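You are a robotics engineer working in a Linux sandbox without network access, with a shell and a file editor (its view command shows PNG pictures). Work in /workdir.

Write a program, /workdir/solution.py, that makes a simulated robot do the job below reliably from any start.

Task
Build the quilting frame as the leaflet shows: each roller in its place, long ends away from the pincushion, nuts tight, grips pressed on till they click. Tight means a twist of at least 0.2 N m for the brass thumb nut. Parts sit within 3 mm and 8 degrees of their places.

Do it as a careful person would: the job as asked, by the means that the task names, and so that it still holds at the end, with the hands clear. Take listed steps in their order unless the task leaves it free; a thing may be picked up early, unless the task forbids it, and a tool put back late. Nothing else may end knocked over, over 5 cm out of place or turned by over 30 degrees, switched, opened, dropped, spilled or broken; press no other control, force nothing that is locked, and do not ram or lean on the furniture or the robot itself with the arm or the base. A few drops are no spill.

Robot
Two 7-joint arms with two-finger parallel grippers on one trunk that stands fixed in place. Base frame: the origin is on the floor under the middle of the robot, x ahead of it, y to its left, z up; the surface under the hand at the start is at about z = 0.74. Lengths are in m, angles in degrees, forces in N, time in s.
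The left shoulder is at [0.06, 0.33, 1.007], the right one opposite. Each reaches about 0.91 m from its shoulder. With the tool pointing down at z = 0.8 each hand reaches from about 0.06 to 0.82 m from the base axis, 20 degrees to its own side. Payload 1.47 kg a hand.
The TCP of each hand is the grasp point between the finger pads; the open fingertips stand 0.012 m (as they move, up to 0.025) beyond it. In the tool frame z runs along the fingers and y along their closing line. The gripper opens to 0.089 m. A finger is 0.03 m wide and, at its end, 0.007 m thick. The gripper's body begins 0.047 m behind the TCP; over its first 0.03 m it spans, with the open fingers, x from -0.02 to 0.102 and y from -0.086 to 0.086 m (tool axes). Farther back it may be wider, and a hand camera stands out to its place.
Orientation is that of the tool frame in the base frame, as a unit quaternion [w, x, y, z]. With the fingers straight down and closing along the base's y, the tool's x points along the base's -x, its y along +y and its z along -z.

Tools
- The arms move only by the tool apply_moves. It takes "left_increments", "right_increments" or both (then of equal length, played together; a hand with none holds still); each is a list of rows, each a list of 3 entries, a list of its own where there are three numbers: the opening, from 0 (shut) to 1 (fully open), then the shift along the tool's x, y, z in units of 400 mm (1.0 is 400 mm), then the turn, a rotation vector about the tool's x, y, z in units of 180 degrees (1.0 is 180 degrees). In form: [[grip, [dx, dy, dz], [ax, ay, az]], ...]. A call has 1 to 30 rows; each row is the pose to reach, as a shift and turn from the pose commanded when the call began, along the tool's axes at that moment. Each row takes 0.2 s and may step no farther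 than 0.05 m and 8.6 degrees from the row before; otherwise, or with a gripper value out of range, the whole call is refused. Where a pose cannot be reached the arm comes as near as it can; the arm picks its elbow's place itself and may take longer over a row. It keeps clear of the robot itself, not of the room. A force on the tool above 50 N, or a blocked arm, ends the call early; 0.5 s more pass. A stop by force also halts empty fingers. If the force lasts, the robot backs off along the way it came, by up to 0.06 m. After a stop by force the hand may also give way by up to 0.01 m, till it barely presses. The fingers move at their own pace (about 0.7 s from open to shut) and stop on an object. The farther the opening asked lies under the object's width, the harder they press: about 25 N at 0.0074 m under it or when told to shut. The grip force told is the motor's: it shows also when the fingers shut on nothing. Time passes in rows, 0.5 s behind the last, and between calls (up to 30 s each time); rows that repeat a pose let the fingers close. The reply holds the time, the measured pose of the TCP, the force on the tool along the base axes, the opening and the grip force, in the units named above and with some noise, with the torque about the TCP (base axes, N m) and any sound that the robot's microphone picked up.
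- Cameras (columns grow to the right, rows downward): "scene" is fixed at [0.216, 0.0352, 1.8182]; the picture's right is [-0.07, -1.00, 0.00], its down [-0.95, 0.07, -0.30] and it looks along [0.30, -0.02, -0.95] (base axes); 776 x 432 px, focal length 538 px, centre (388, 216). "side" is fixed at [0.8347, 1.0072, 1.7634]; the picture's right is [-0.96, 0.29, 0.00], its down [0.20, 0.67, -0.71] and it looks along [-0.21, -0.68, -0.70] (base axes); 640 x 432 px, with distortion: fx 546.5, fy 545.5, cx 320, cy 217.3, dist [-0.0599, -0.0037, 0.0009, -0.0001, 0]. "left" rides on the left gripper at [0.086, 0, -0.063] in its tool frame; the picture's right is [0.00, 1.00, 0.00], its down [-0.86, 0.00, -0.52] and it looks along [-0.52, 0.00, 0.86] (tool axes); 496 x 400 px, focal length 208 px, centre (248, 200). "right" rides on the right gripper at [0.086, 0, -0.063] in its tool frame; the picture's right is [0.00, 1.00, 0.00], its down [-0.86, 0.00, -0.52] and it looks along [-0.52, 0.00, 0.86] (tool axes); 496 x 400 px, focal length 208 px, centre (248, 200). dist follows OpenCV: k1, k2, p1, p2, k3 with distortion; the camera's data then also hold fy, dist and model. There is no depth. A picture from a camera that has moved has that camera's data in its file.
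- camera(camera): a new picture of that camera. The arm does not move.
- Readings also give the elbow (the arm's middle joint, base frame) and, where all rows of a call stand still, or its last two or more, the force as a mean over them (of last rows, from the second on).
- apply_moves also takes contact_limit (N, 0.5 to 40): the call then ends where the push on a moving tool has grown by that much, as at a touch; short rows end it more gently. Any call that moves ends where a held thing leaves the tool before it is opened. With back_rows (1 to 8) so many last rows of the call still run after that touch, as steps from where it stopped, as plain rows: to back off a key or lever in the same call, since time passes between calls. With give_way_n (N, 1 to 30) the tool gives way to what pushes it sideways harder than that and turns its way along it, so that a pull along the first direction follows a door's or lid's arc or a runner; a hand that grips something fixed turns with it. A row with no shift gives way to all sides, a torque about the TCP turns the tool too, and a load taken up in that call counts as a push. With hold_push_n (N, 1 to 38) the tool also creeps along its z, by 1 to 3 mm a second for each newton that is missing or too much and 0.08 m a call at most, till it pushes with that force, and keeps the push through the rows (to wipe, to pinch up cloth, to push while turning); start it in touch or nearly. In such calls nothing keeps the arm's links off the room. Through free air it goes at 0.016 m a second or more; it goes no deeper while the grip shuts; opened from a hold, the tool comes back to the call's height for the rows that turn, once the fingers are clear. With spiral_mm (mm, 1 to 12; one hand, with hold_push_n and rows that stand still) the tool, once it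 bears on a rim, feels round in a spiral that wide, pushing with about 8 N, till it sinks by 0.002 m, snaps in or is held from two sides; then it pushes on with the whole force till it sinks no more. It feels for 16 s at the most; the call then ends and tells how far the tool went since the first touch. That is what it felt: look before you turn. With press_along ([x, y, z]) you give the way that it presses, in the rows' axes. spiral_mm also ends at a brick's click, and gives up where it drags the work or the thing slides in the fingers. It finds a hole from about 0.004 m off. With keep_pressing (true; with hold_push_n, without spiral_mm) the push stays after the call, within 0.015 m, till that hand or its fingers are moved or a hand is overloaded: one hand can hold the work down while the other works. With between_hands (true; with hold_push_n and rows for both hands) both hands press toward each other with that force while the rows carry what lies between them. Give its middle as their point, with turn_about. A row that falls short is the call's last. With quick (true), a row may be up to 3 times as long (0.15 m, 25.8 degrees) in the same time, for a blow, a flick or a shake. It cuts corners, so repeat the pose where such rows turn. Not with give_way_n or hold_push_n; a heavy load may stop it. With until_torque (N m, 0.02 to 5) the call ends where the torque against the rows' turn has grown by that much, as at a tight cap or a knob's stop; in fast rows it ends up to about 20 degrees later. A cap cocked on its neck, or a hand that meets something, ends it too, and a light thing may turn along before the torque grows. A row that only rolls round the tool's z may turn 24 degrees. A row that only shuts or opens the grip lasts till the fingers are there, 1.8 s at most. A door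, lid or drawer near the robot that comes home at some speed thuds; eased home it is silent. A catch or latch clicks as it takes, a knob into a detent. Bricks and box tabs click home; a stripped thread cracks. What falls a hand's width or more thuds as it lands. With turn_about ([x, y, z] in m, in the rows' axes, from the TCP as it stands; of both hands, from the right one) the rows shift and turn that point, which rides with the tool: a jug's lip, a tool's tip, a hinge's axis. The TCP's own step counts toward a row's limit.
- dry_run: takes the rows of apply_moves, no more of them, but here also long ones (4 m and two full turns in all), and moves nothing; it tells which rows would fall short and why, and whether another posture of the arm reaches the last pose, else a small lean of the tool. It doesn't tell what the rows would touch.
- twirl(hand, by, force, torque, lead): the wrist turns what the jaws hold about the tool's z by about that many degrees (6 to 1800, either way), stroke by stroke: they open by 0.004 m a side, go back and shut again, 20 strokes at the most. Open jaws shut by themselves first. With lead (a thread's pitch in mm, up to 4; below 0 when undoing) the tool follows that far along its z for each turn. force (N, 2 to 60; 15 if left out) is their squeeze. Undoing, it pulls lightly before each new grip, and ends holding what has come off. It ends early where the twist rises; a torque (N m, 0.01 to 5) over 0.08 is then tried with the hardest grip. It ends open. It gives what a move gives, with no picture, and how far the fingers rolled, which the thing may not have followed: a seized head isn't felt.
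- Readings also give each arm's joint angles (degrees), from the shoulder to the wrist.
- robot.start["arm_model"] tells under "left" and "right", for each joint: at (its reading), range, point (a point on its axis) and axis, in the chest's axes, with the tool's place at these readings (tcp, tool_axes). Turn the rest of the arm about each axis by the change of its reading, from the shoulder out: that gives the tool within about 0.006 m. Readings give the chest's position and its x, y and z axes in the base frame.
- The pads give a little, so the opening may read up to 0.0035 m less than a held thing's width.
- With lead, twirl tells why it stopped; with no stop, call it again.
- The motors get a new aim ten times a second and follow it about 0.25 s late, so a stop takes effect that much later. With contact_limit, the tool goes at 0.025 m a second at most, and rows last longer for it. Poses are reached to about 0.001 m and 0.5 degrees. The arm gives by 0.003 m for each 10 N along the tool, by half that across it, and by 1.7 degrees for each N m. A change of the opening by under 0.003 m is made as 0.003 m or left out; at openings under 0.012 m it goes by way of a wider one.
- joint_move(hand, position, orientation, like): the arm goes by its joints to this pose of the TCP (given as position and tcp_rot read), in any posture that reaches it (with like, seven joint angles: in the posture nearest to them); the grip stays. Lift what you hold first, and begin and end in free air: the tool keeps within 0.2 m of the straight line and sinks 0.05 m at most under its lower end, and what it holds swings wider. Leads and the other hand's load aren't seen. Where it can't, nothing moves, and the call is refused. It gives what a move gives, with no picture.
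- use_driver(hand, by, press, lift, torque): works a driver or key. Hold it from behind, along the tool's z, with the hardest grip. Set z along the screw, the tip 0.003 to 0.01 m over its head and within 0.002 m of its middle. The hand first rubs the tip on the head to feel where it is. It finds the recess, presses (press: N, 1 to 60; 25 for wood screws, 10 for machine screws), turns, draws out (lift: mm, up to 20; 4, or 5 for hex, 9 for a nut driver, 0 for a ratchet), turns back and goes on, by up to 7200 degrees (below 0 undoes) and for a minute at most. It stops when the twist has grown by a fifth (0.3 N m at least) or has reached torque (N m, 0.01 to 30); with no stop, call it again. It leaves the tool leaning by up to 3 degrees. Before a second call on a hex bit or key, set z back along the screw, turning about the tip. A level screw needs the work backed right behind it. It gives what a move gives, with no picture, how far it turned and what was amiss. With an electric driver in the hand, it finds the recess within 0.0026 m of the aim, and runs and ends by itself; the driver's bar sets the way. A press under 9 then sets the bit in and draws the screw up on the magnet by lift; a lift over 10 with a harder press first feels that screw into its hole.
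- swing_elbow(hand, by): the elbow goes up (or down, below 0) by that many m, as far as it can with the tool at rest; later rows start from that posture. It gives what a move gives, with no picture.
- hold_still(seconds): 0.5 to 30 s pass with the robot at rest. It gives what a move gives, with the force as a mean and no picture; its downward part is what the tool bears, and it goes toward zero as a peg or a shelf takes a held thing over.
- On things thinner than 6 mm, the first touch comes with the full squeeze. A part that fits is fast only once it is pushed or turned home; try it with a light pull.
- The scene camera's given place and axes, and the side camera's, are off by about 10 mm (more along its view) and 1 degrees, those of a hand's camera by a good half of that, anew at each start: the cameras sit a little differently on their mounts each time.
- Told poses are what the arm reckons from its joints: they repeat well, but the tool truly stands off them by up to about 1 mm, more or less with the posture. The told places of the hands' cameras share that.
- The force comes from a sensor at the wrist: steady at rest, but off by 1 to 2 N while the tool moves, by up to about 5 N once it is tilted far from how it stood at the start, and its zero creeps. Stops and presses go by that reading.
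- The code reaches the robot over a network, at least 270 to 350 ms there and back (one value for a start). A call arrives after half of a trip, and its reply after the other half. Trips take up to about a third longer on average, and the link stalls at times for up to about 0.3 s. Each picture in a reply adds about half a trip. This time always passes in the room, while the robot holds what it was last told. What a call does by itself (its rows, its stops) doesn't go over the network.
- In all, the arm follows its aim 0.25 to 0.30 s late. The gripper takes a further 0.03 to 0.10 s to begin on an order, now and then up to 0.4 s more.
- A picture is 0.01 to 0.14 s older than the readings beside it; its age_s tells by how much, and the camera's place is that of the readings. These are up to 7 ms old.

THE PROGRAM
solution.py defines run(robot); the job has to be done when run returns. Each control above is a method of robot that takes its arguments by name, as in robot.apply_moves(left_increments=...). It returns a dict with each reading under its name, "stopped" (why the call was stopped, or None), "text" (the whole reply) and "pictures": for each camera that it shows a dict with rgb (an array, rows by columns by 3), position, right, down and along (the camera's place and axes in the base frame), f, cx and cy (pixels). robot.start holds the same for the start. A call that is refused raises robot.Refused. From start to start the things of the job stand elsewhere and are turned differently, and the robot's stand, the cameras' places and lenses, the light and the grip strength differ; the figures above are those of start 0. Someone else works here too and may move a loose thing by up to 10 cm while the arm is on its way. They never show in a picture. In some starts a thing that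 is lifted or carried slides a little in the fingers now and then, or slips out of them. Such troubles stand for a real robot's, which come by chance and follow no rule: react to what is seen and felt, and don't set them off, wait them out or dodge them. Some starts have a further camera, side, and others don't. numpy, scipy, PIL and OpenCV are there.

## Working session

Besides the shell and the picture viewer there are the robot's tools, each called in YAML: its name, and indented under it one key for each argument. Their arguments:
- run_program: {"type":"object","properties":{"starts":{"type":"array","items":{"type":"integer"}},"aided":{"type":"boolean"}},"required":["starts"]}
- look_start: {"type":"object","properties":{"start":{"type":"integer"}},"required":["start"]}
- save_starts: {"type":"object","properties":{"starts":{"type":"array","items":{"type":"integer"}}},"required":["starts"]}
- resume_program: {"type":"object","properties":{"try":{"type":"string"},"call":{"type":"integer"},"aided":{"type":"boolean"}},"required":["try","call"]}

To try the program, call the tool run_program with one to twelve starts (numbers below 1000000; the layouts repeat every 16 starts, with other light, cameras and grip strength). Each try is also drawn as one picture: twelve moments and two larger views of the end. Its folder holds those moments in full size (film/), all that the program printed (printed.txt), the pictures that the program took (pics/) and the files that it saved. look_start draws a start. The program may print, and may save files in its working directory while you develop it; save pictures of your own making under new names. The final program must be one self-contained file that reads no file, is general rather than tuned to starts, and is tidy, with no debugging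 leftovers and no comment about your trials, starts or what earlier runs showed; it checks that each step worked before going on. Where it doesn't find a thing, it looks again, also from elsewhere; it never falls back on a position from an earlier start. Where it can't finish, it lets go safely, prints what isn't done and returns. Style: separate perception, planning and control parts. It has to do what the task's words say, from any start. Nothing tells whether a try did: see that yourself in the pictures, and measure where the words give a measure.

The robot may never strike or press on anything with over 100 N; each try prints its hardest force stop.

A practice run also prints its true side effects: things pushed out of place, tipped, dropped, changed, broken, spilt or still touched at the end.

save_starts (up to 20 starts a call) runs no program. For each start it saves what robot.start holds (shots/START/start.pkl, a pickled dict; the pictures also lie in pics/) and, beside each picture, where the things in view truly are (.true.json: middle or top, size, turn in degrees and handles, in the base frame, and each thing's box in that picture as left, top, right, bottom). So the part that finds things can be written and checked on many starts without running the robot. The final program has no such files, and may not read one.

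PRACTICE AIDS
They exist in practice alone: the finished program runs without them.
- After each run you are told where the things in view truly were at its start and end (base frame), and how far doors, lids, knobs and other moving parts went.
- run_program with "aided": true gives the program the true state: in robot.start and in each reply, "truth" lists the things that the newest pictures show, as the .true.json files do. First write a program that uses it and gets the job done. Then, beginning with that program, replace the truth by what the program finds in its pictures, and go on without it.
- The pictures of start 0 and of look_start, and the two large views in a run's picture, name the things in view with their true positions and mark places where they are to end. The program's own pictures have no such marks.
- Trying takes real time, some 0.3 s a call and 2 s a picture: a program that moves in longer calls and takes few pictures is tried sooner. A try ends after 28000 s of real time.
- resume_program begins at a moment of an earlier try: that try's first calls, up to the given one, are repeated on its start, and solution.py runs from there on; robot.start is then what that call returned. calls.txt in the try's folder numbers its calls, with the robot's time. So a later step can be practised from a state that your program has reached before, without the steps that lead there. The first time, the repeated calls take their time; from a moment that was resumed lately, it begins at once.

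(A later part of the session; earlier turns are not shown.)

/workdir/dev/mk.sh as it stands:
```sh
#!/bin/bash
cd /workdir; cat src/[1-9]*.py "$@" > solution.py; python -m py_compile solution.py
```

```bash
cd /workdir; sed -n 1,300p src/6_planning.py
```

```text
MARGINS = np.array([0.001, 0.003, 0.006, 0.012])  # gaps between the hand and other things
MARGIN_COSTS = np.array([0, 5.0, 1.5, 0.4])
TRAVEL_HEIGHT = MAT + STUD_TOP + 0.027
EASY_POSTURE, POSTURE_SCALE = np.array([20, 0, 0, 100, 0, 60, 0]), np.array([70, 80, 70, 200, 70, 200, 250])
IMPOSSIBLE = 1e3
ASKEW_COST = 25  # for putting a part on that was not lying flat when it was taken
STROKE_OPENING, HANDOVER_OPENING, HANDOVER_STAND_OFF = 0.035, 0.050, 0.15
LONGEST_STROKE, DRAG_LENGTH = 168, 0.025
FINGER_TAPER = 0.5  # how fast a finger's bulk grows from its tip


@functools.lru_cache(maxsize=32)
def hand_points(opening):
    """Points on the surface of the hand. All but the fingers' ends are given some extra room."""
    fingers = finger_solids(opening)
    bulk = [Solid(s.centre - s.half - 0.002, s.centre + s.half + 0.002, s.axis) for s in fingers[4:] + list(PALM_SOLIDS)]
    backs = [(x, side * (opening / 2 + 0.007 + FINGER_TAPER * up), tip_length(opening) - up)
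             for x in np.linspace(-0.016, 0.016, 9) for side in (1, -1) for up in np.arange(0.002, 0.045, 0.003)]
    return np.float32(np.concatenate([s.skin(0.004) for s in fingers[:4]] + [s.skin(0.007) for s in bulk] + [backs]))


@functools.lru_cache(maxsize=None)
def part_points(kind):
    return np.concatenate([solid.skin(0.008) for solid in kind.shape.solids])


def easy_postures(arm, pose):
    """The postures for a pose, with costs for being near a joint's limit, stretched out, unusual or refused before."""
    joints = arm.kinematics.postures(pose, 7)
    spare = np.minimum(arm.kinematics.limits[:, 1] - joints, joints - arm.kinematics.limits[:, 0])
    cost = (np.maximum(0, 30 - spare) ** 2).sum(1) / 200 + np.maximum(0, 52 - joints[:, 3]) ** 2 / 100
    for refused in arm.refused:
        cost += 12 * (np.abs(joints - refused).max(1) < 30)
    return joints, cost + (((joints - EASY_POSTURE) / POSTURE_SCALE) ** 2).sum(1)


def first_posture(arm, pose):
    """A posture for a pose while the room is unknown: on its way the arm swings out no farther than it has to."""
    joints, cost = easy_postures(arm, pose)
    plain = np.abs(joints[:, [0, 4]]).max(1) < 75
    centres, radii = arm.kinematics.spheres(np.linspace(arm.joints, joints[plain], 9))
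    rightmost = (radii - centres[..., 1]).max(-1)
    outward = np.maximum(0, rightmost.max(0) - np.maximum(rightmost[0], 0.46)) + np.maximum(0, rightmost[-1] - 0.45) / 20
    sinking = np.maximum(0, min(arm.pose[2, 3], pose[2, 3]) - centres[:, :, -1, 2].min(0))
    return joints[plain][np.argmin(cost[plain] + 2000 * (outward + sinking))]


def terraces(solid, pose):
    """Heights, with the outlines of flat layers up to them, that together cover a solid from above."""
    points = carry(pose, solid.corners)
    top = points[:, 2].max()
    if solid.axis is None or abs(pose[2, solid.axis]) > 0.05:
        return [(top, points)]
    levels = top - solid.half[solid.across[0]] * np.array([2.1, 0.7, 0.4, 0.2, 0])
    return [(high, points[points[:, 2] > low - 0.002]) for low, high in zip(levels, levels[1:])]


class Room:
    """What the hands and the arms have to keep clear of. Grips on the frame leave room for each other by design."""

    def __init__(self, scene, *without):
        self.scene, self.grid = scene, scene.grid(0.0015)
        things = [(BASE, scene.base)] + ([] if scene.rack is None else [(RACK, scene.rack)])
        things += [(part.kind.shape, part.pose) for part in scene.loose if part not in without]
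        things += [(seat.kind.shape, scene.base @ seat.pose) for seat in scene.filled if seat not in without and seat.kind is not GRIPS]
        layers = [layer for shape, pose in things for solid in shape.solids for layer in terraces(solid, pose)]
        tops = np.zeros(self.grid.size, np.float32)
        for height, points in sorted(layers + terraces(RING, scene.base), key=lambda layer: layer[0]):
            self.grid.paint(tops, points, height)
        cells = self.grid.points(0)
        ground = np.float32(np.maximum(scene.ground(cells, 0.002), np.minimum(MAT, scene.ground(cells, 0.006))) + 0.0015)
        self.heights = np.stack([np.maximum(ground, cv2.dilate(tops, disc(round(m / self.grid.cell))) + m / 2) for m in MARGINS], -1)

    def free_space(self, points):
        """The distance from the leaflet, which leans back behind the mat, and from the wall to the mat's right."""
        x, y, z = np.moveaxis(carry(inverse(self.scene.mat), points), -1, 0)
        leaflet = np.maximum(0.9 * (MAT_HALF[0] + 0.005 + 0.45 * z - x), np.abs(y) - 0.33)
        return np.minimum(leaflet, y + MAT_HALF[1] + 0.2)

    def lifts(self, poses, points):
        """For each pose and each margin, by how much the points have to be raised to keep that margin."""
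        lifts = []
        for pose in poses:
            placed = points @ np.float32(pose[:3, :3].T) + np.float32(pose[:3, 3])
            low = placed[placed[:, 2] < max(TRAVEL_HEIGHT + 0.03, placed[:, 2].min() + 0.01)]
            lift = (self.heights[self.grid.cells(low)] - low[:, 2:]).max(0)
            lifts.append(np.where(self.free_space(placed[::7]).min() < MARGINS, IMPOSSIBLE, lift))
        return np.array(lifts)

    def squeeze(self, poses, opening):
        """For each pose how far the hand has to be raised to touch nothing, and a cost for how narrow it then is."""
        lifts = self.lifts(poses, hand_points(opening))
        raised = np.maximum(lifts[:, 0], 0)
        return raised, (lifts > raised[:, None] + MARGINS / 2 + 1e-4) @ MARGIN_COSTS

    def arm_gaps(self, arm, joints, other_joints):
        """How near each posture comes to the room, the things on the table, the shoulders' columns and the other arm."""
        centres, radii = arm.kinematics.spheres(joints)
        links, link_radii = centres[..., :-2, :], radii[:-2]
        beside_frame = np.abs(carry(inverse(self.scene.base), links)[..., :2]) - BOARD_HALF
        frame = np.maximum(beside_frame.max(-1), links[..., 2] - MAT - STUD_TOP)
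        room = np.minimum(np.minimum(self.free_space(links), frame), links[..., 2] - MAT - LEG) - link_radii
        from_shoulders = centres[..., 4:, None, :] - np.array([arm.kinematics.shoulder, arm.other.kinematics.shoulder])
        from_shoulders[..., 2] = np.maximum(from_shoulders[..., 2], 0)
        column = np.linalg.norm(from_shoulders, axis=-1).min(-1) - radii[4:] - 0.085
        others, other_radii = arm.other.kinematics.spheres(other_joints)
        apart = np.linalg.norm(centres[..., None, :] - others, axis=-1) - radii[:, None] - other_radii
        return np.minimum(np.minimum(room.min(-1), column.min(-1)), apart.min((-1, -2)))

    def posture(self, arm, pose, near=None, pull=90.0):
        """The cost and the joint angles of the best posture for a pose."""
        joints, cost = easy_postures(arm, pose)
        if not len(joints):
            return IMPOSSIBLE, None
        if near is not None:
            cost += (((joints - near) / pull) ** 2).sum(1)
        likely = np.argsort(cost)[:120:2]
        gaps = self.arm_gaps(arm, joints[likely], arm.other.joints if arm.other.engaged else arm.other.home)
        cost = cost[likely] + 60 * np.maximum(0, 0.04 - gaps) + IMPOSSIBLE * (gaps < 0.005)
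        return cost.min(), joints[likely[cost.argmin()]]

    def clear_way(self, arm, start, end):
        """Whether the arm, its hand and its load keep clear while the joints go straight to other angles."""
        way = np.linspace(start, end, 3 + int(np.abs(end - start).max() / 6))
        points = np.float32(np.r_[hand_points(FULL_OPENING)[::5], arm.load_points()])
        lifts = self.lifts([arm.kinematics.forward(joints) for joints in way], points)[:, 2]
        gaps = self.arm_gaps(arm, way, arm.other.joints)
        return lifts[1:-1].max() < max(-0.012, lifts[0]) and gaps[1:].min() > min(0, gaps[0] - 0.005)

    def vias(self, arm, end):
        """Postures above and nearer to the robot than the straight way to another one."""
        first, last, vias = arm.kinematics.forward(arm.joints), arm.kinematics.forward(end), []
        for rise, back, share in itertools.product((0.06, 0.13), (0.03, 0.11), (0.5, 0.2, 0.8, 0, 1)):
            joints = arm.joints + share * (end - arm.joints)
            pose = arm.kinematics.forward(joints)
            pose[:3, 3] = between(first, last, share)[:3, 3] + rise * Z - back * X
            cost, via = self.posture(arm, pose, joints, 30)
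            vias += [via] * bool(cost < IMPOSSIBLE)
        return vias + [arm.home]

    def route(self, arm, end):
        """The fewest postures that lead to another one through free air, or None."""
        if self.clear_way(arm, arm.joints, end):
            return [end]
        ways, unreached = [[arm.joints]], dict(enumerate(self.vias(arm, end)))
        for way in ways:
            for k in [k for k, via in unreached.items() if self.clear_way(arm, way[-1], via)]:
                ways.append(way + [unreached.pop(k)])
                if self.clear_way(arm, ways[-1][-1], end):
                    return ways[-1][1:] + [end]
        return None


def equivalents(kind, pose):
    """The poses in which a part looks the same and its y axis is about level."""
    x, _, z = pose[:3, :3].T
    if kind in ROLLERS:
        across = unit(np.cross(Z, x))
        return [make_pose(pose[:3, 3], np.c_[x, across, np.cross(x, across)])]
    if kind.fallen:
        return [pose]
    if not kind.long and abs(z[2]) < np.cos(np.radians(10)):
        across = unit(np.cross(Z, z))
        pose = make_pose(pose[:3, 3], np.c_[np.cross(across, z), across, z])
    step = 180 if kind.long or abs(z[2]) < np.cos(np.radians(10)) else 15
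    poses = [pose @ make_pose(ORIGIN, turn(Z, spin)) for spin in range(0, 360, step)]
    if kind in (LEGS, BARS):
        poses += [p @ turned(np.eye(4), turn(Y, 180), kind.middle) for p in poses]
        poses = [p for p in poses if p[2, 2] > -0.5]
    return [p for p in poses if abs(p[2, 1]) < 0.5]


def biting(kind, pose, tilt, toward, along, aside=None):
    """The tool's pose with the part between the pads, so far along it, and the fingers leaning by tilt from straight down.

    The pads' middle lies aside from the part; if nothing else is asked, so that their low corner stays off the ground.
    """
    square = pose @ make_pose((along, 0, kind.bite), tool_rotation(toward))
    tool = square @ make_pose(ORIGIN, turn(Y, tilt - tilt_of(square)))
    aside = 0.008 * np.clip(tilt / 25, -1, 1) if aside is None else aside
    return tool @ make_pose((aside, 0, kind.depth - tip_length(kind.width)))


def travel_pose(tool, load=()):
    """The pose straight above at which the hand and its load pass over everything."""
    lowest = carry(tool, np.r_[hand_points(FULL_OPENING)[::5], np.reshape(load, (-1, 3))])[:, 2].min()
    return shifted(tool, (TRAVEL_HEIGHT - min(lowest, tool[2, 3] + 0.024 * tool[2, 2])) * Z)


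def plan_lift(room, arm):
    """Poses that take a load up. Where there is room and reach they first take it away from the table's edge."""
    tool, load, mat = arm.pose, arm.load_points(), room.scene.mat
    above = travel_pose(tool, load)
    inward = max(0, 0.06 - MAT_HALF[0] - carry(inverse(mat) @ tool, load.mean(0))[0]) * mat[:3, 0]
    if norm(inward) < 0.01 or room.posture(arm, shifted(above, inward), arm.joints, 40)[0] > 12:
        return [above]
    points = np.float32(np.r_[hand_points(arm.opening), load])
    for height in np.arange(0.02, above[2, 3] - tool[2, 3], 0.02):
        way = [shifted(tool, height * Z), shifted(tool, (height + 0.01) * Z + inward), shifted(above, inward)]
        if room.lifts([between(*way[:2], share) for share in np.linspace(0, 1, 10)], points)[:, -1].max() < 0:
            return way
    return [above]


@dataclass
class Visit:
    """A pose for the tool, and the posture in which to come down to it."""
    tool: np.ndarray
    cost: float
    opening: float
    hold: np.ndarray  # the part's pose in the tool's frame
    raised: float = 0.0
    above: np.ndarray = None
    joints: np.ndarray = None
    onward: "Visit" = None  # at a handover, the other hand's visit


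@dataclass
class Goal:
    """Where a part is to be put: a seat on the frame, or a free spot on the mat."""
    pose: np.ndarray
    drop: float = 0.003
    seat: Seat = None


def seat_goal(scene, seat):
    return Goal(scene.base @ seat.pose, seat.drop, seat)


@dataclass
class Transfer:
    """How an arm takes a part and puts it at a goal. The cost includes a move that has to follow."""
    arm: object
    part: Part
    goal: Goal
    pick: Visit
    place: Visit
    cost: float


class Drag(Transfer):
    """A transfer in which shut fingertips press on a part and draw it along the ground."""


def reachable(room, arm, kind, visits, bound=IMPOSSIBLE, keep=None):
    """The cheapest of some visits once the arm's postures count too. With keep, straying from that pose costs."""
    def price(visit):
        return visit.cost + (0 if keep is None else np.dot(gap(keep, visit.tool), (150, 1 / 6)))

    best = None
    for visit in sorted(visits, key=price):
        cost = price(visit)
        if cost + 0.3 >= bound:
            break
        low_cost, low = room.posture(arm, visit.tool, None if keep is None else arm.joints, 40)
        if cost + low_cost < bound:
            above = travel_pose(visit.tool, carry(visit.hold, part_points(kind)))
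            high_cost, joints = room.posture(arm, above, low, 40)
            if cost + max(low_cost, high_cost) < bound:
                bound = cost + max(low_cost, high_cost)
                best = replace(visit, cost=bound, above=above, joints=joints)
    return best


def spare_side(part):
    """How much of a part's sides over the usual bite is straight enough for a shallow pinch."""
    kind, up = part.kind, np.sign(part.pose[2, 2])
    if kind in ROLLERS or abs(part.pose[2, 2]) < 0.95:
        return 0.0
    widest = max(kind.shape.solids, key=lambda solid: (solid.half[1], solid.centre[2]))
    return max(0.0, up * (widest.centre[2] - kind.bite) + widest.half[2] - 0.003)


def possible_picks(room, part):
    """Ways to take a part, grouped by how they hold it. Pinches off the pads' middle or by their very tips cost more."""
    kind, groups = part.kind, {}
    tilts = (-15, 0, 10, 20, 30, 40) if kind.long else (-24, -19, -14, 0, 10, 20, 30, 40, 55, 70)
    alongs = (0, 0.02, -0.02, 0.04, -0.04, 0.07, -0.07) if kind.long else (0,)
    options = list(itertools.product(equivalents(kind, part.pose), tilts, (0, 180) if kind in ROLLERS or kind.fallen else (0,), alongs))
    manners = [(0.016, None, 0), (0.008, None, 2)] + [(0.008, aside, 5) for aside in (-0.010, 0.010) if not kind.long]
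    for spare, aside, extra in manners if options else ():
        tools = [biting(kind, *option, aside) for option in options]
        for (frame, tilt, _, along), tool, raised, narrow in zip(options, tools, *room.squeeze(tools, kind.width + spare)):
            tool = shifted(tool, raised * Z)
            hold = inverse(tool) @ frame
            bite = carry(hold, (along, 0, kind.bite))
            short = bite[2] + 0.0008 - tip_length(kind.width)
            if abs(bite[0]) < 0.0115 and short < spare_side(part) * (abs(tilt) < 25):
                missed = sum(distance < 0.012 and angle < 20 for distance, angle in (gap(tool, miss) for miss in room.scene.misses))
                cost = narrow + extra + 400 * raised + 7 * (short > 0) + (tilt / 28) ** 2 + 70 * abs(along) + 6 * missed
                key = along, aside, short > 0, *np.round(hold[:3, 0 if kind in ROLLERS else 2] * 8), *np.round(hold[:3, 0] * kind.long)
                groups.setdefault(key, []).append(Visit(tool, cost, kind.width + spare, hold, raised))
    return sorted(groups.values(), key=lambda group: min(visit.cost for visit in group))


def held_at(kind, hold):
    """How far along a part the fingers are."""
    return carry(inverse(hold), tip_length(kind.width) * Z)[0]
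```

```bash
cd /workdir; sed -n 300,600p src/6_planning.py
```

```text
    return carry(inverse(hold), tip_length(kind.width) * Z)[0]


def possible_places(room, kind, hold, goal):
    """Ways to put a held part at a goal. A long part goes on the frame only when held near its middle."""
    tools = [pose @ inverse(hold) for pose in equivalents(kind, goal.pose)]
    tools = [tool for tool in tools if -26 < tilt_of(tool) < 82]
    if not tools or (goal.seat and abs(held_at(kind, hold)) > 0.05):
        return []
    opening = kind.width + 0.006
    return [Visit(tool, narrow + 100 * raised + (tilt_of(tool) / 40) ** 2, opening, hold, raised)
            for tool, raised, narrow in zip(tools, *room.squeeze(tools, opening)) if raised <= goal.drop]


def plan_handover(room, arm, held, bound):
    """Where to hold out a fallen part so that the other hand can take it the right way up, or None."""
    (kind, frame), other, best = held.kind.fallen, arm.other, None
    in_hand, at = held.pose @ frame, held_at(held.kind, held.pose)
    own_hand = KDTree(carry(inverse(in_hand), hand_points(held.kind.width + 0.02)))
    takings = [biting(kind, np.eye(4), 0, toward, at + side * 0.055) for side in (1, -1) for toward in (0, 180) if side * at < 0.01]
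    takings = [taking for taking in takings if own_hand.query(carry(taking, hand_points(HANDOVER_OPENING)), distance_upper_bound=0.01)[0].min() > 0.008]
    for (x, z), lean, yaw in itertools.product(((0.45, 1.0), (0.51, 1.02)), (45, 90), (0, 180)):
        pose = make_pose((x, 0, z), turn(X, lean * arm.kinematics.outward) @ turn(Z, yaw))
        tool = pose @ inverse(in_hand)
        cost, joints = room.posture(arm, tool) if tool[2, 2] < 0.1 and tool[1, 2] * arm.kinematics.outward < 0 else (IMPOSSIBLE, None)
        for taking in takings if cost < bound else ():
            near_cost, near = room.posture(other, pose @ taking)
            above = pose @ taking @ make_pose(-HANDOVER_STAND_OFF * Z)
            far_cost, far = room.posture(other, above, near, 40)
            if cost + max(near_cost, far_cost) < bound:
                bound = cost + max(near_cost, far_cost)
                onward = Visit(pose @ taking, bound, HANDOVER_OPENING, inverse(taking), 0, above, far)
                best = Visit(tool, bound, held.kind.width + 0.02, held.pose, 0, tool, joints, onward)
    return best


def needs_righting(kind, goal):
    return bool(kind.fallen and goal.seat)


def plan_place(room, arm, held, goal, bound=40):
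    if needs_righting(held.kind, goal):
        return plan_handover(room, arm, held, bound)
    return reachable(room, arm, held.kind, possible_places(room, held.kind, held.pose, goal), bound)


def plan_transfer(room, arms, part, goal, keep=None, picks=None):
    """The best way for one of the arms to take a part and put it at a goal, or None."""
    best, bound = None, 60
    askew = goal.seat and not part.kind.fallen and not room.scene.lies_flat(part)
    for group in possible_picks(room, part) if picks is None else picks:
        if min(visit.cost for visit in group) + 1 > bound:
            break
        placeable = needs_righting(part.kind, goal) or possible_places(room, part.kind, group[0].hold, goal)
        for arm in arms if placeable else ():
            pick = reachable(room, arm, part.kind, group, bound - 0.5, keep)
            place = pick and plan_place(room, arm, Part(part.kind, pick.hold), goal, bound - pick.cost)
            if place:
                bound = pick.cost + place.cost
                best = Transfer(arm, part, goal, pick, place, bound + ASKEW_COST * bool(askew))
    return best


def free_spots(room, kind, rest, near):
    """Poses on the mat, well apart and the nearest to a point first, where a part can be set down."""
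    scene, points, spots = room.scene, np.float32(part_points(kind)), []
    for x, y, yaw in itertools.product(np.arange(-0.13, 0.14, 0.02), np.arange(-0.38, 0.39, 0.02), np.arange(0, max(rest.period, 1), 90)):
        pose = make_pose(ORIGIN, scene.mat[:3, :3] @ turn(Z, yaw) @ rest.rotation)
        offsets = carry(pose, points - kind.middle)
        pose[:3, 3] = carry(scene.mat, (x, y, 0)) * (1, 1, 0) + (MAT - offsets[:, 2].min()) * Z - pose[:3, :3] @ kind.middle
        spots.append((norm(pose[:2, 3] - near[:2]), pose))
    chosen = []
    for _, pose in sorted(spots, key=lambda spot: spot[0]):
        placed = carry(pose, points[::3])
        like_another = any(gap(pose, other)[0] < 0.05 and gap(pose, other)[1] < 20 for other in chosen)
        if like_another or not scene.over_mat(placed, -0.012).all() or scene.misses_near(pose[:3, 3]):
            continue
        if room.heights[room.grid.cells(np.r_[placed, placed + 0.008 * pose[:3, 1], placed - 0.008 * pose[:3, 1]])][:, -1].max() < MAT + 0.003:
            chosen.append(pose)
            yield pose


def spots_for(room, kind, y, count, rests=None):
    """Free spots near the mat's front edge, for the usual way of lying first. Onto its side a part may fall a little way."""
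    near = carry(room.scene.mat, (-0.1, 0, 0)) * (1, 0, 1) + y * Y
    for rest in rests or [rest for rest in kind.rests if not rest.lift][:1 if kind.long else 2]:
        drop = 0.016 if abs(rest.rotation[2, 2]) < 0.1 else 0.003
        yield from (Goal(pose, drop) for pose in itertools.islice(free_spots(room, kind, rest, near), count))


def plan_put_away(room, arm, origins):
    """A goal and a visit for the held part: a free spot, else the place that it came from, else a spot to drop it just as it is."""
    kind, y = arm.held.kind, arm.pose[1, 3]
    as_held = [Rest(tool_rotation(0, tilt) @ arm.held.pose[:3, :3]) for tilt in (0, 25)]
    drops = (replace(goal, drop=0.02) for goal in spots_for(room, kind, y, 16, as_held))
    for goals in (spots_for(room, kind, y, 16), [Goal(origin, 0.01) for origin in origins], drops):
        plans = ((goal, plan_place(room, arm, arm.held, goal)) for goal in goals)
        plans = list(itertools.islice((plan for plan in plans if plan[1]), 4))
        if plans:
            return min(plans, key=lambda plan: plan[1].cost)
    return None


def plan_relay(room, arms, part, goal):
    """A way to get a part to a free spot from which it can go on to its goal, or None."""
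    picks, found = possible_picks(room, part), []
    for spot in spots_for(room, part.kind, goal.pose[1, 3] / 3, 12 if part.kind.long else 40) if picks else ():
        transfer = plan_transfer(room, arms, part, spot, picks=picks)
        onward = transfer and plan_transfer(room, arms, Part(part.kind, spot.pose), goal)
        if onward:
            found.append(replace(transfer, cost=transfer.cost + onward.cost + 3))
        if len(found) == 3:
            break
    return min(found, key=lambda transfer: transfer.cost, default=None)


def plan_aside(scene, arms, part, away_from=None):
    """A way to move a part, just as it lies, to a free spot well away from another part or from where it is; or None."""
    room = Room(scene, part)
    picks, least = possible_picks(room, part), 0.14 if away_from else 0.05
    spots = spots_for(room, part.kind, scene.mat[1, 3], 20, [Rest(part.pose[:3, :3])]) if picks else ()
    spots = (replace(spot, drop=0.005) for spot in spots if gap(spot.pose, (away_from or part).pose)[0] > least)
    return next(filter(None, (plan_transfer(room, arms, part, spot, picks=picks) for spot in spots)), None)


def plan_clearing(scene, arms, part):
    """A way to move a neighbour away that keeps the hands from a part, or None."""
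    def distance(other):
        return norm(other.middle() - part.middle())

    def choice(*without):
        return sum(map(len, possible_picks(Room(scene, part, *without), part)))

    near, now = sorted((other for other in scene.loose if other is not part and distance(other) < 0.13), key=distance), choice()
    return next(filter(None, (plan_aside(scene, arms, other, part) for other in near if choice(other) > 1.5 * now)), None)


def plan_drag(scene, arms, part):
    """A way to draw a part out from beside something, toward where there is most room; or None."""
    room, points = Room(scene, part), carry(part.pose, part_points(part.kind))

    def crowding(way):
        track = np.concatenate([points + share * DRAG_LENGTH * way for share in (0.2, 0.5, 1, 1.5)])
        blocked = room.heights[room.grid.cells(track)] > points[:, 2].min() + 0.004
        return blocked.mean() + (not scene.over_table(part.middle() + DRAG_LENGTH * way, -0.01))

    way = min((turn(Z, angle) @ X for angle in range(0, 360, 15)), key=crowding)
    top, visits = points[points[:, 2] > points[:, 2].max() - 0.001].mean(0), []
    for toward, tilt, ahead in itertools.product(range(0, 360, 45), (0, -12, 12, -24, 24), (-0.005, 0, 0.005, 0.009)):
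        rotation = tool_rotation(heading(way) + toward, tilt)
        tool = make_pose(top + ahead * way - tip_length(0) * rotation[:, 2], rotation)
        raised, narrow = room.squeeze([tool, shifted(tool, DRAG_LENGTH * way)], 0)
        if raised.max() < 0.001 and not (toward % 180 and ahead > 0.005):
            cost = narrow[0] / 2 + 300 * ahead + (tilt / 10) ** 2 + 2 * bool(toward % 180)
            visits.append(Visit(tool, cost + 2, 0, inverse(tool) @ part.pose))
    goal = Goal(shifted(part.pose, DRAG_LENGTH * way))
    drags = [Drag(arm, part, goal, visit, None, visit.cost) for arm in arms if (visit := reachable(room, arm, part.kind, visits, 40))]
    return min(drags, key=lambda drag: drag.cost, default=None)


def plan_next(scene, arms, seats):
    """The next transfer toward filling some seats, or None. Parts from the left go to seats on the left, and go first."""
    options = []
    for kind in dict.fromkeys(seat.kind for seat in seats):
        parts = sorted((part for part in scene.loose if part.kind.upright is kind), key=lambda part: -part.middle()[1])
        goals = sorted((seat_goal(scene, seat) for seat in seats if seat.kind is kind), key=lambda goal: -goal.pose[1, 3])
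        for (i, part), (j, goal) in itertools.product(enumerate(parts), enumerate(goals)):
            options.append((scene.misses_near(part.middle()) + (i != j) / 2, part, goal))
    options = [option[1:] for option in sorted(options, key=lambda option: option[0])]
    best = None
    for planner, count, good_enough in ((plan_transfer, 8, 9), (plan_relay, 3, 18)):
        for part, goal in options[:count]:
            if best is None or best.cost > good_enough:
                transfer = planner(Room(scene, part), arms, part, goal)
                best = transfer if transfer and (best is None or transfer.cost < best.cost) else best
    fallbacks = (planner(scene, arms, part) for planner in (plan_clearing, plan_aside, plan_drag) for part in dict(options))
    return best or next(filter(None, fallbacks), None)


def aligned(tool, held, target):
    """The tool's pose, turned as little as can be, with the held part at a target."""
    axis = 0 if held.kind.long else 2
    now, wanted = tool[:3, :3] @ held.pose[:3, axis], target[:3, axis]
    rotation = shortest_turn(now, wanted * np.sign(now @ wanted)) @ tool[:3, :3]
    return make_pose(carry(target, held.kind.middle) - rotation @ carry(held.pose, held.kind.middle), rotation)


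def first_look(tool, held, way):
    """A pose over a seat, with the part just higher than the studs and so far aside that it does not hide them."""
    if held.kind is GRIPS:
        aside = 0.03 * way
    elif held.kind in (CHEEKS, BARS):
        aside = 0.017 * tool[:3, 1]
    else:
        aside = -0.022 * unit(np.cross(tool[:3, 1], -Z)) * (held.kind in (LEGS, NUTS))
    lowest = carry(tool, np.r_[carry(held.pose, part_points(held.kind)), hand_points(held.kind.width)])[:, 2].min()
    return shifted(tool, aside + (MAT + STUD_TOP + 0.008 - lowest) * Z)


def plan_home(room, arm):
    """A posture out of the other arm's way."""
    poses = [make_pose((0.33, y * arm.kinematics.outward, 1.08), tool_rotation(0, 10)) for y in (0.42, 0.38, 0.34, 0.30, 0.26)]
    postures = [room.posture(arm, pose) for pose in poses if room.free_space(pose[:3, 3]) > 0.17]
    return min(((cost + 0.3 * k, joints) for k, (cost, joints) in enumerate(postures)), key=lambda option: option[0])[1]


def plan_look(room, arm, point, toward, height):
    """The cost, the pose and the posture with which a hand camera sees a point from a height above it."""
    options = []
    for swing, tilt in itertools.product((0, 25, -25, 50, -50, 80, -80), (31, 20, 10, 0)):
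        rotation = tool_rotation(toward + swing, tilt)
        sight = rotation @ DESIGN_MOUNT[:3, 2]
        pose = make_pose(point + sight * height / sight[2] - rotation @ DESIGN_MOUNT[:3, 3], rotation)
        cost, joints = room.posture(arm, pose, arm.joints, 150)
        blocked = room.lifts([pose], hand_points(FULL_OPENING))[0, -1] > -0.02
        options.append((cost + abs(swing) / 40 + (31 - tilt) / 15 + IMPOSSIBLE * blocked, pose, joints))
    return min(options, key=lambda option: option[0])


@dataclass
class Strokes:
    """An arm, the lean of its fingers, and the headings between which it turns a nut."""
    arm: object
    tilt: float
    first: float
    last: float
    middle: float
    joints: np.ndarray  # at the middle heading


def plan_strokes(room, arms, nut):
    """The strokes with the widest arc, or None."""
    best, best_merit = None, 25
    headings = np.arange(-180, 180, 8)
    for tilt in (0, 15, 30, 40):
        tools = [stroke_pose(nut, toward, tilt) for toward in headings]
        raised, narrow = room.squeeze(tools, STROKE_OPENING)
        for arm in arms:
            postures = [room.posture(arm, tool) if up < 0.001 else (IMPOSSIBLE, None) for tool, up in zip(tools, raised)]
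            seed = int(np.argmin([cost for cost, _ in postures] + narrow))
            if postures[seed][0] > 6:
                continue
            ends = []
            for way in (1, -1):
                k, joints = 0, postures[seed][1]
                while abs(k) < 21 and raised[(seed + k + way) % len(tools)] < 0.001:
                    cost, onward = room.posture(arm, tools[(seed + k + way) % len(tools)], joints, 12)
                    if cost > 6:
                        break
                    k, joints = k + way, onward
                ends.append(headings[seed] + 8 * k)
            first = min(ends[0], max(headings[seed] + LONGEST_STROKE / 2, ends[1] + LONGEST_STROKE))
            ends = first, max(ends[1], first - LONGEST_STROKE)
            merit = (ends[0] - ends[1]) * (1 - tilt / 200) * (1.0 if arm.side == "left" else 0.85)
            if merit > best_merit:
                best, best_merit = Strokes(arm, tilt, *ends, headings[seed], postures[seed][1]), merit
        if best_merit > 110:
            break
    return best


def stroke_pose(nut, toward, tilt):
    """The tool's pose on a nut, with the lowest corner of the pads just above the nut's foot."""
    rotation = tool_rotation(toward, tilt)
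    tool = make_pose(nut + NUTS.bite * Z, rotation) @ make_pose((0.008 * min(1, tilt / 25), 0, -tip_length(NUTS.width)))
    corner = carry(tool, (-0.016, 0, tip_length(NUTS.width)))
    return shifted(tool, rotation[:, 2] * (nut[2] + 0.0025 - corner[2]) / rotation[2, 2])


def plan_backstop(room, arm, roller):
    """The pose and posture in which shut fingers stand a little way behind a roller's short end."""
    options, along = [], roller[:3, 0]
    for lean, half in itertools.product((0, 10, -10, 20, -20, 30, -30), (180, 0)):
        rotation = turn(along, lean) @ tool_rotation(heading(along) + half)
        tip = carry(roller, (-SHORT_END - 0.016 - 0.012, 0, 0)) + 0.007 * rotation[:, 2]
        tool = make_pose(tip - tip_length(0) * rotation[:, 2], rotation)
        raised, narrow = room.squeeze([tool], 0)
        if raised[0] < 0.001:
            options.append(Visit(tool, narrow[0] + (lean / 15) ** 2 + (half == 0), 0, make_pose(-0.05 * Z)))
    return reachable(room, arm, NUTS, options, 30)
```

```bash
cd /workdir; dev/mk.sh && wc solution.py && (python -m pyflakes solution.py 2>/dev/null || true); grep -nE "open\(|pickle|truth|/workdir|debug|TODO|start [0-9]|trial" solution.py; awk '{ if (length($0)>150) c++ } END {print c+0, "lines >150"}' solution.py; cp solution.py bak/solution_036.py
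```

```text
  2665  16547 136473 solution.py
3 lines >150
```

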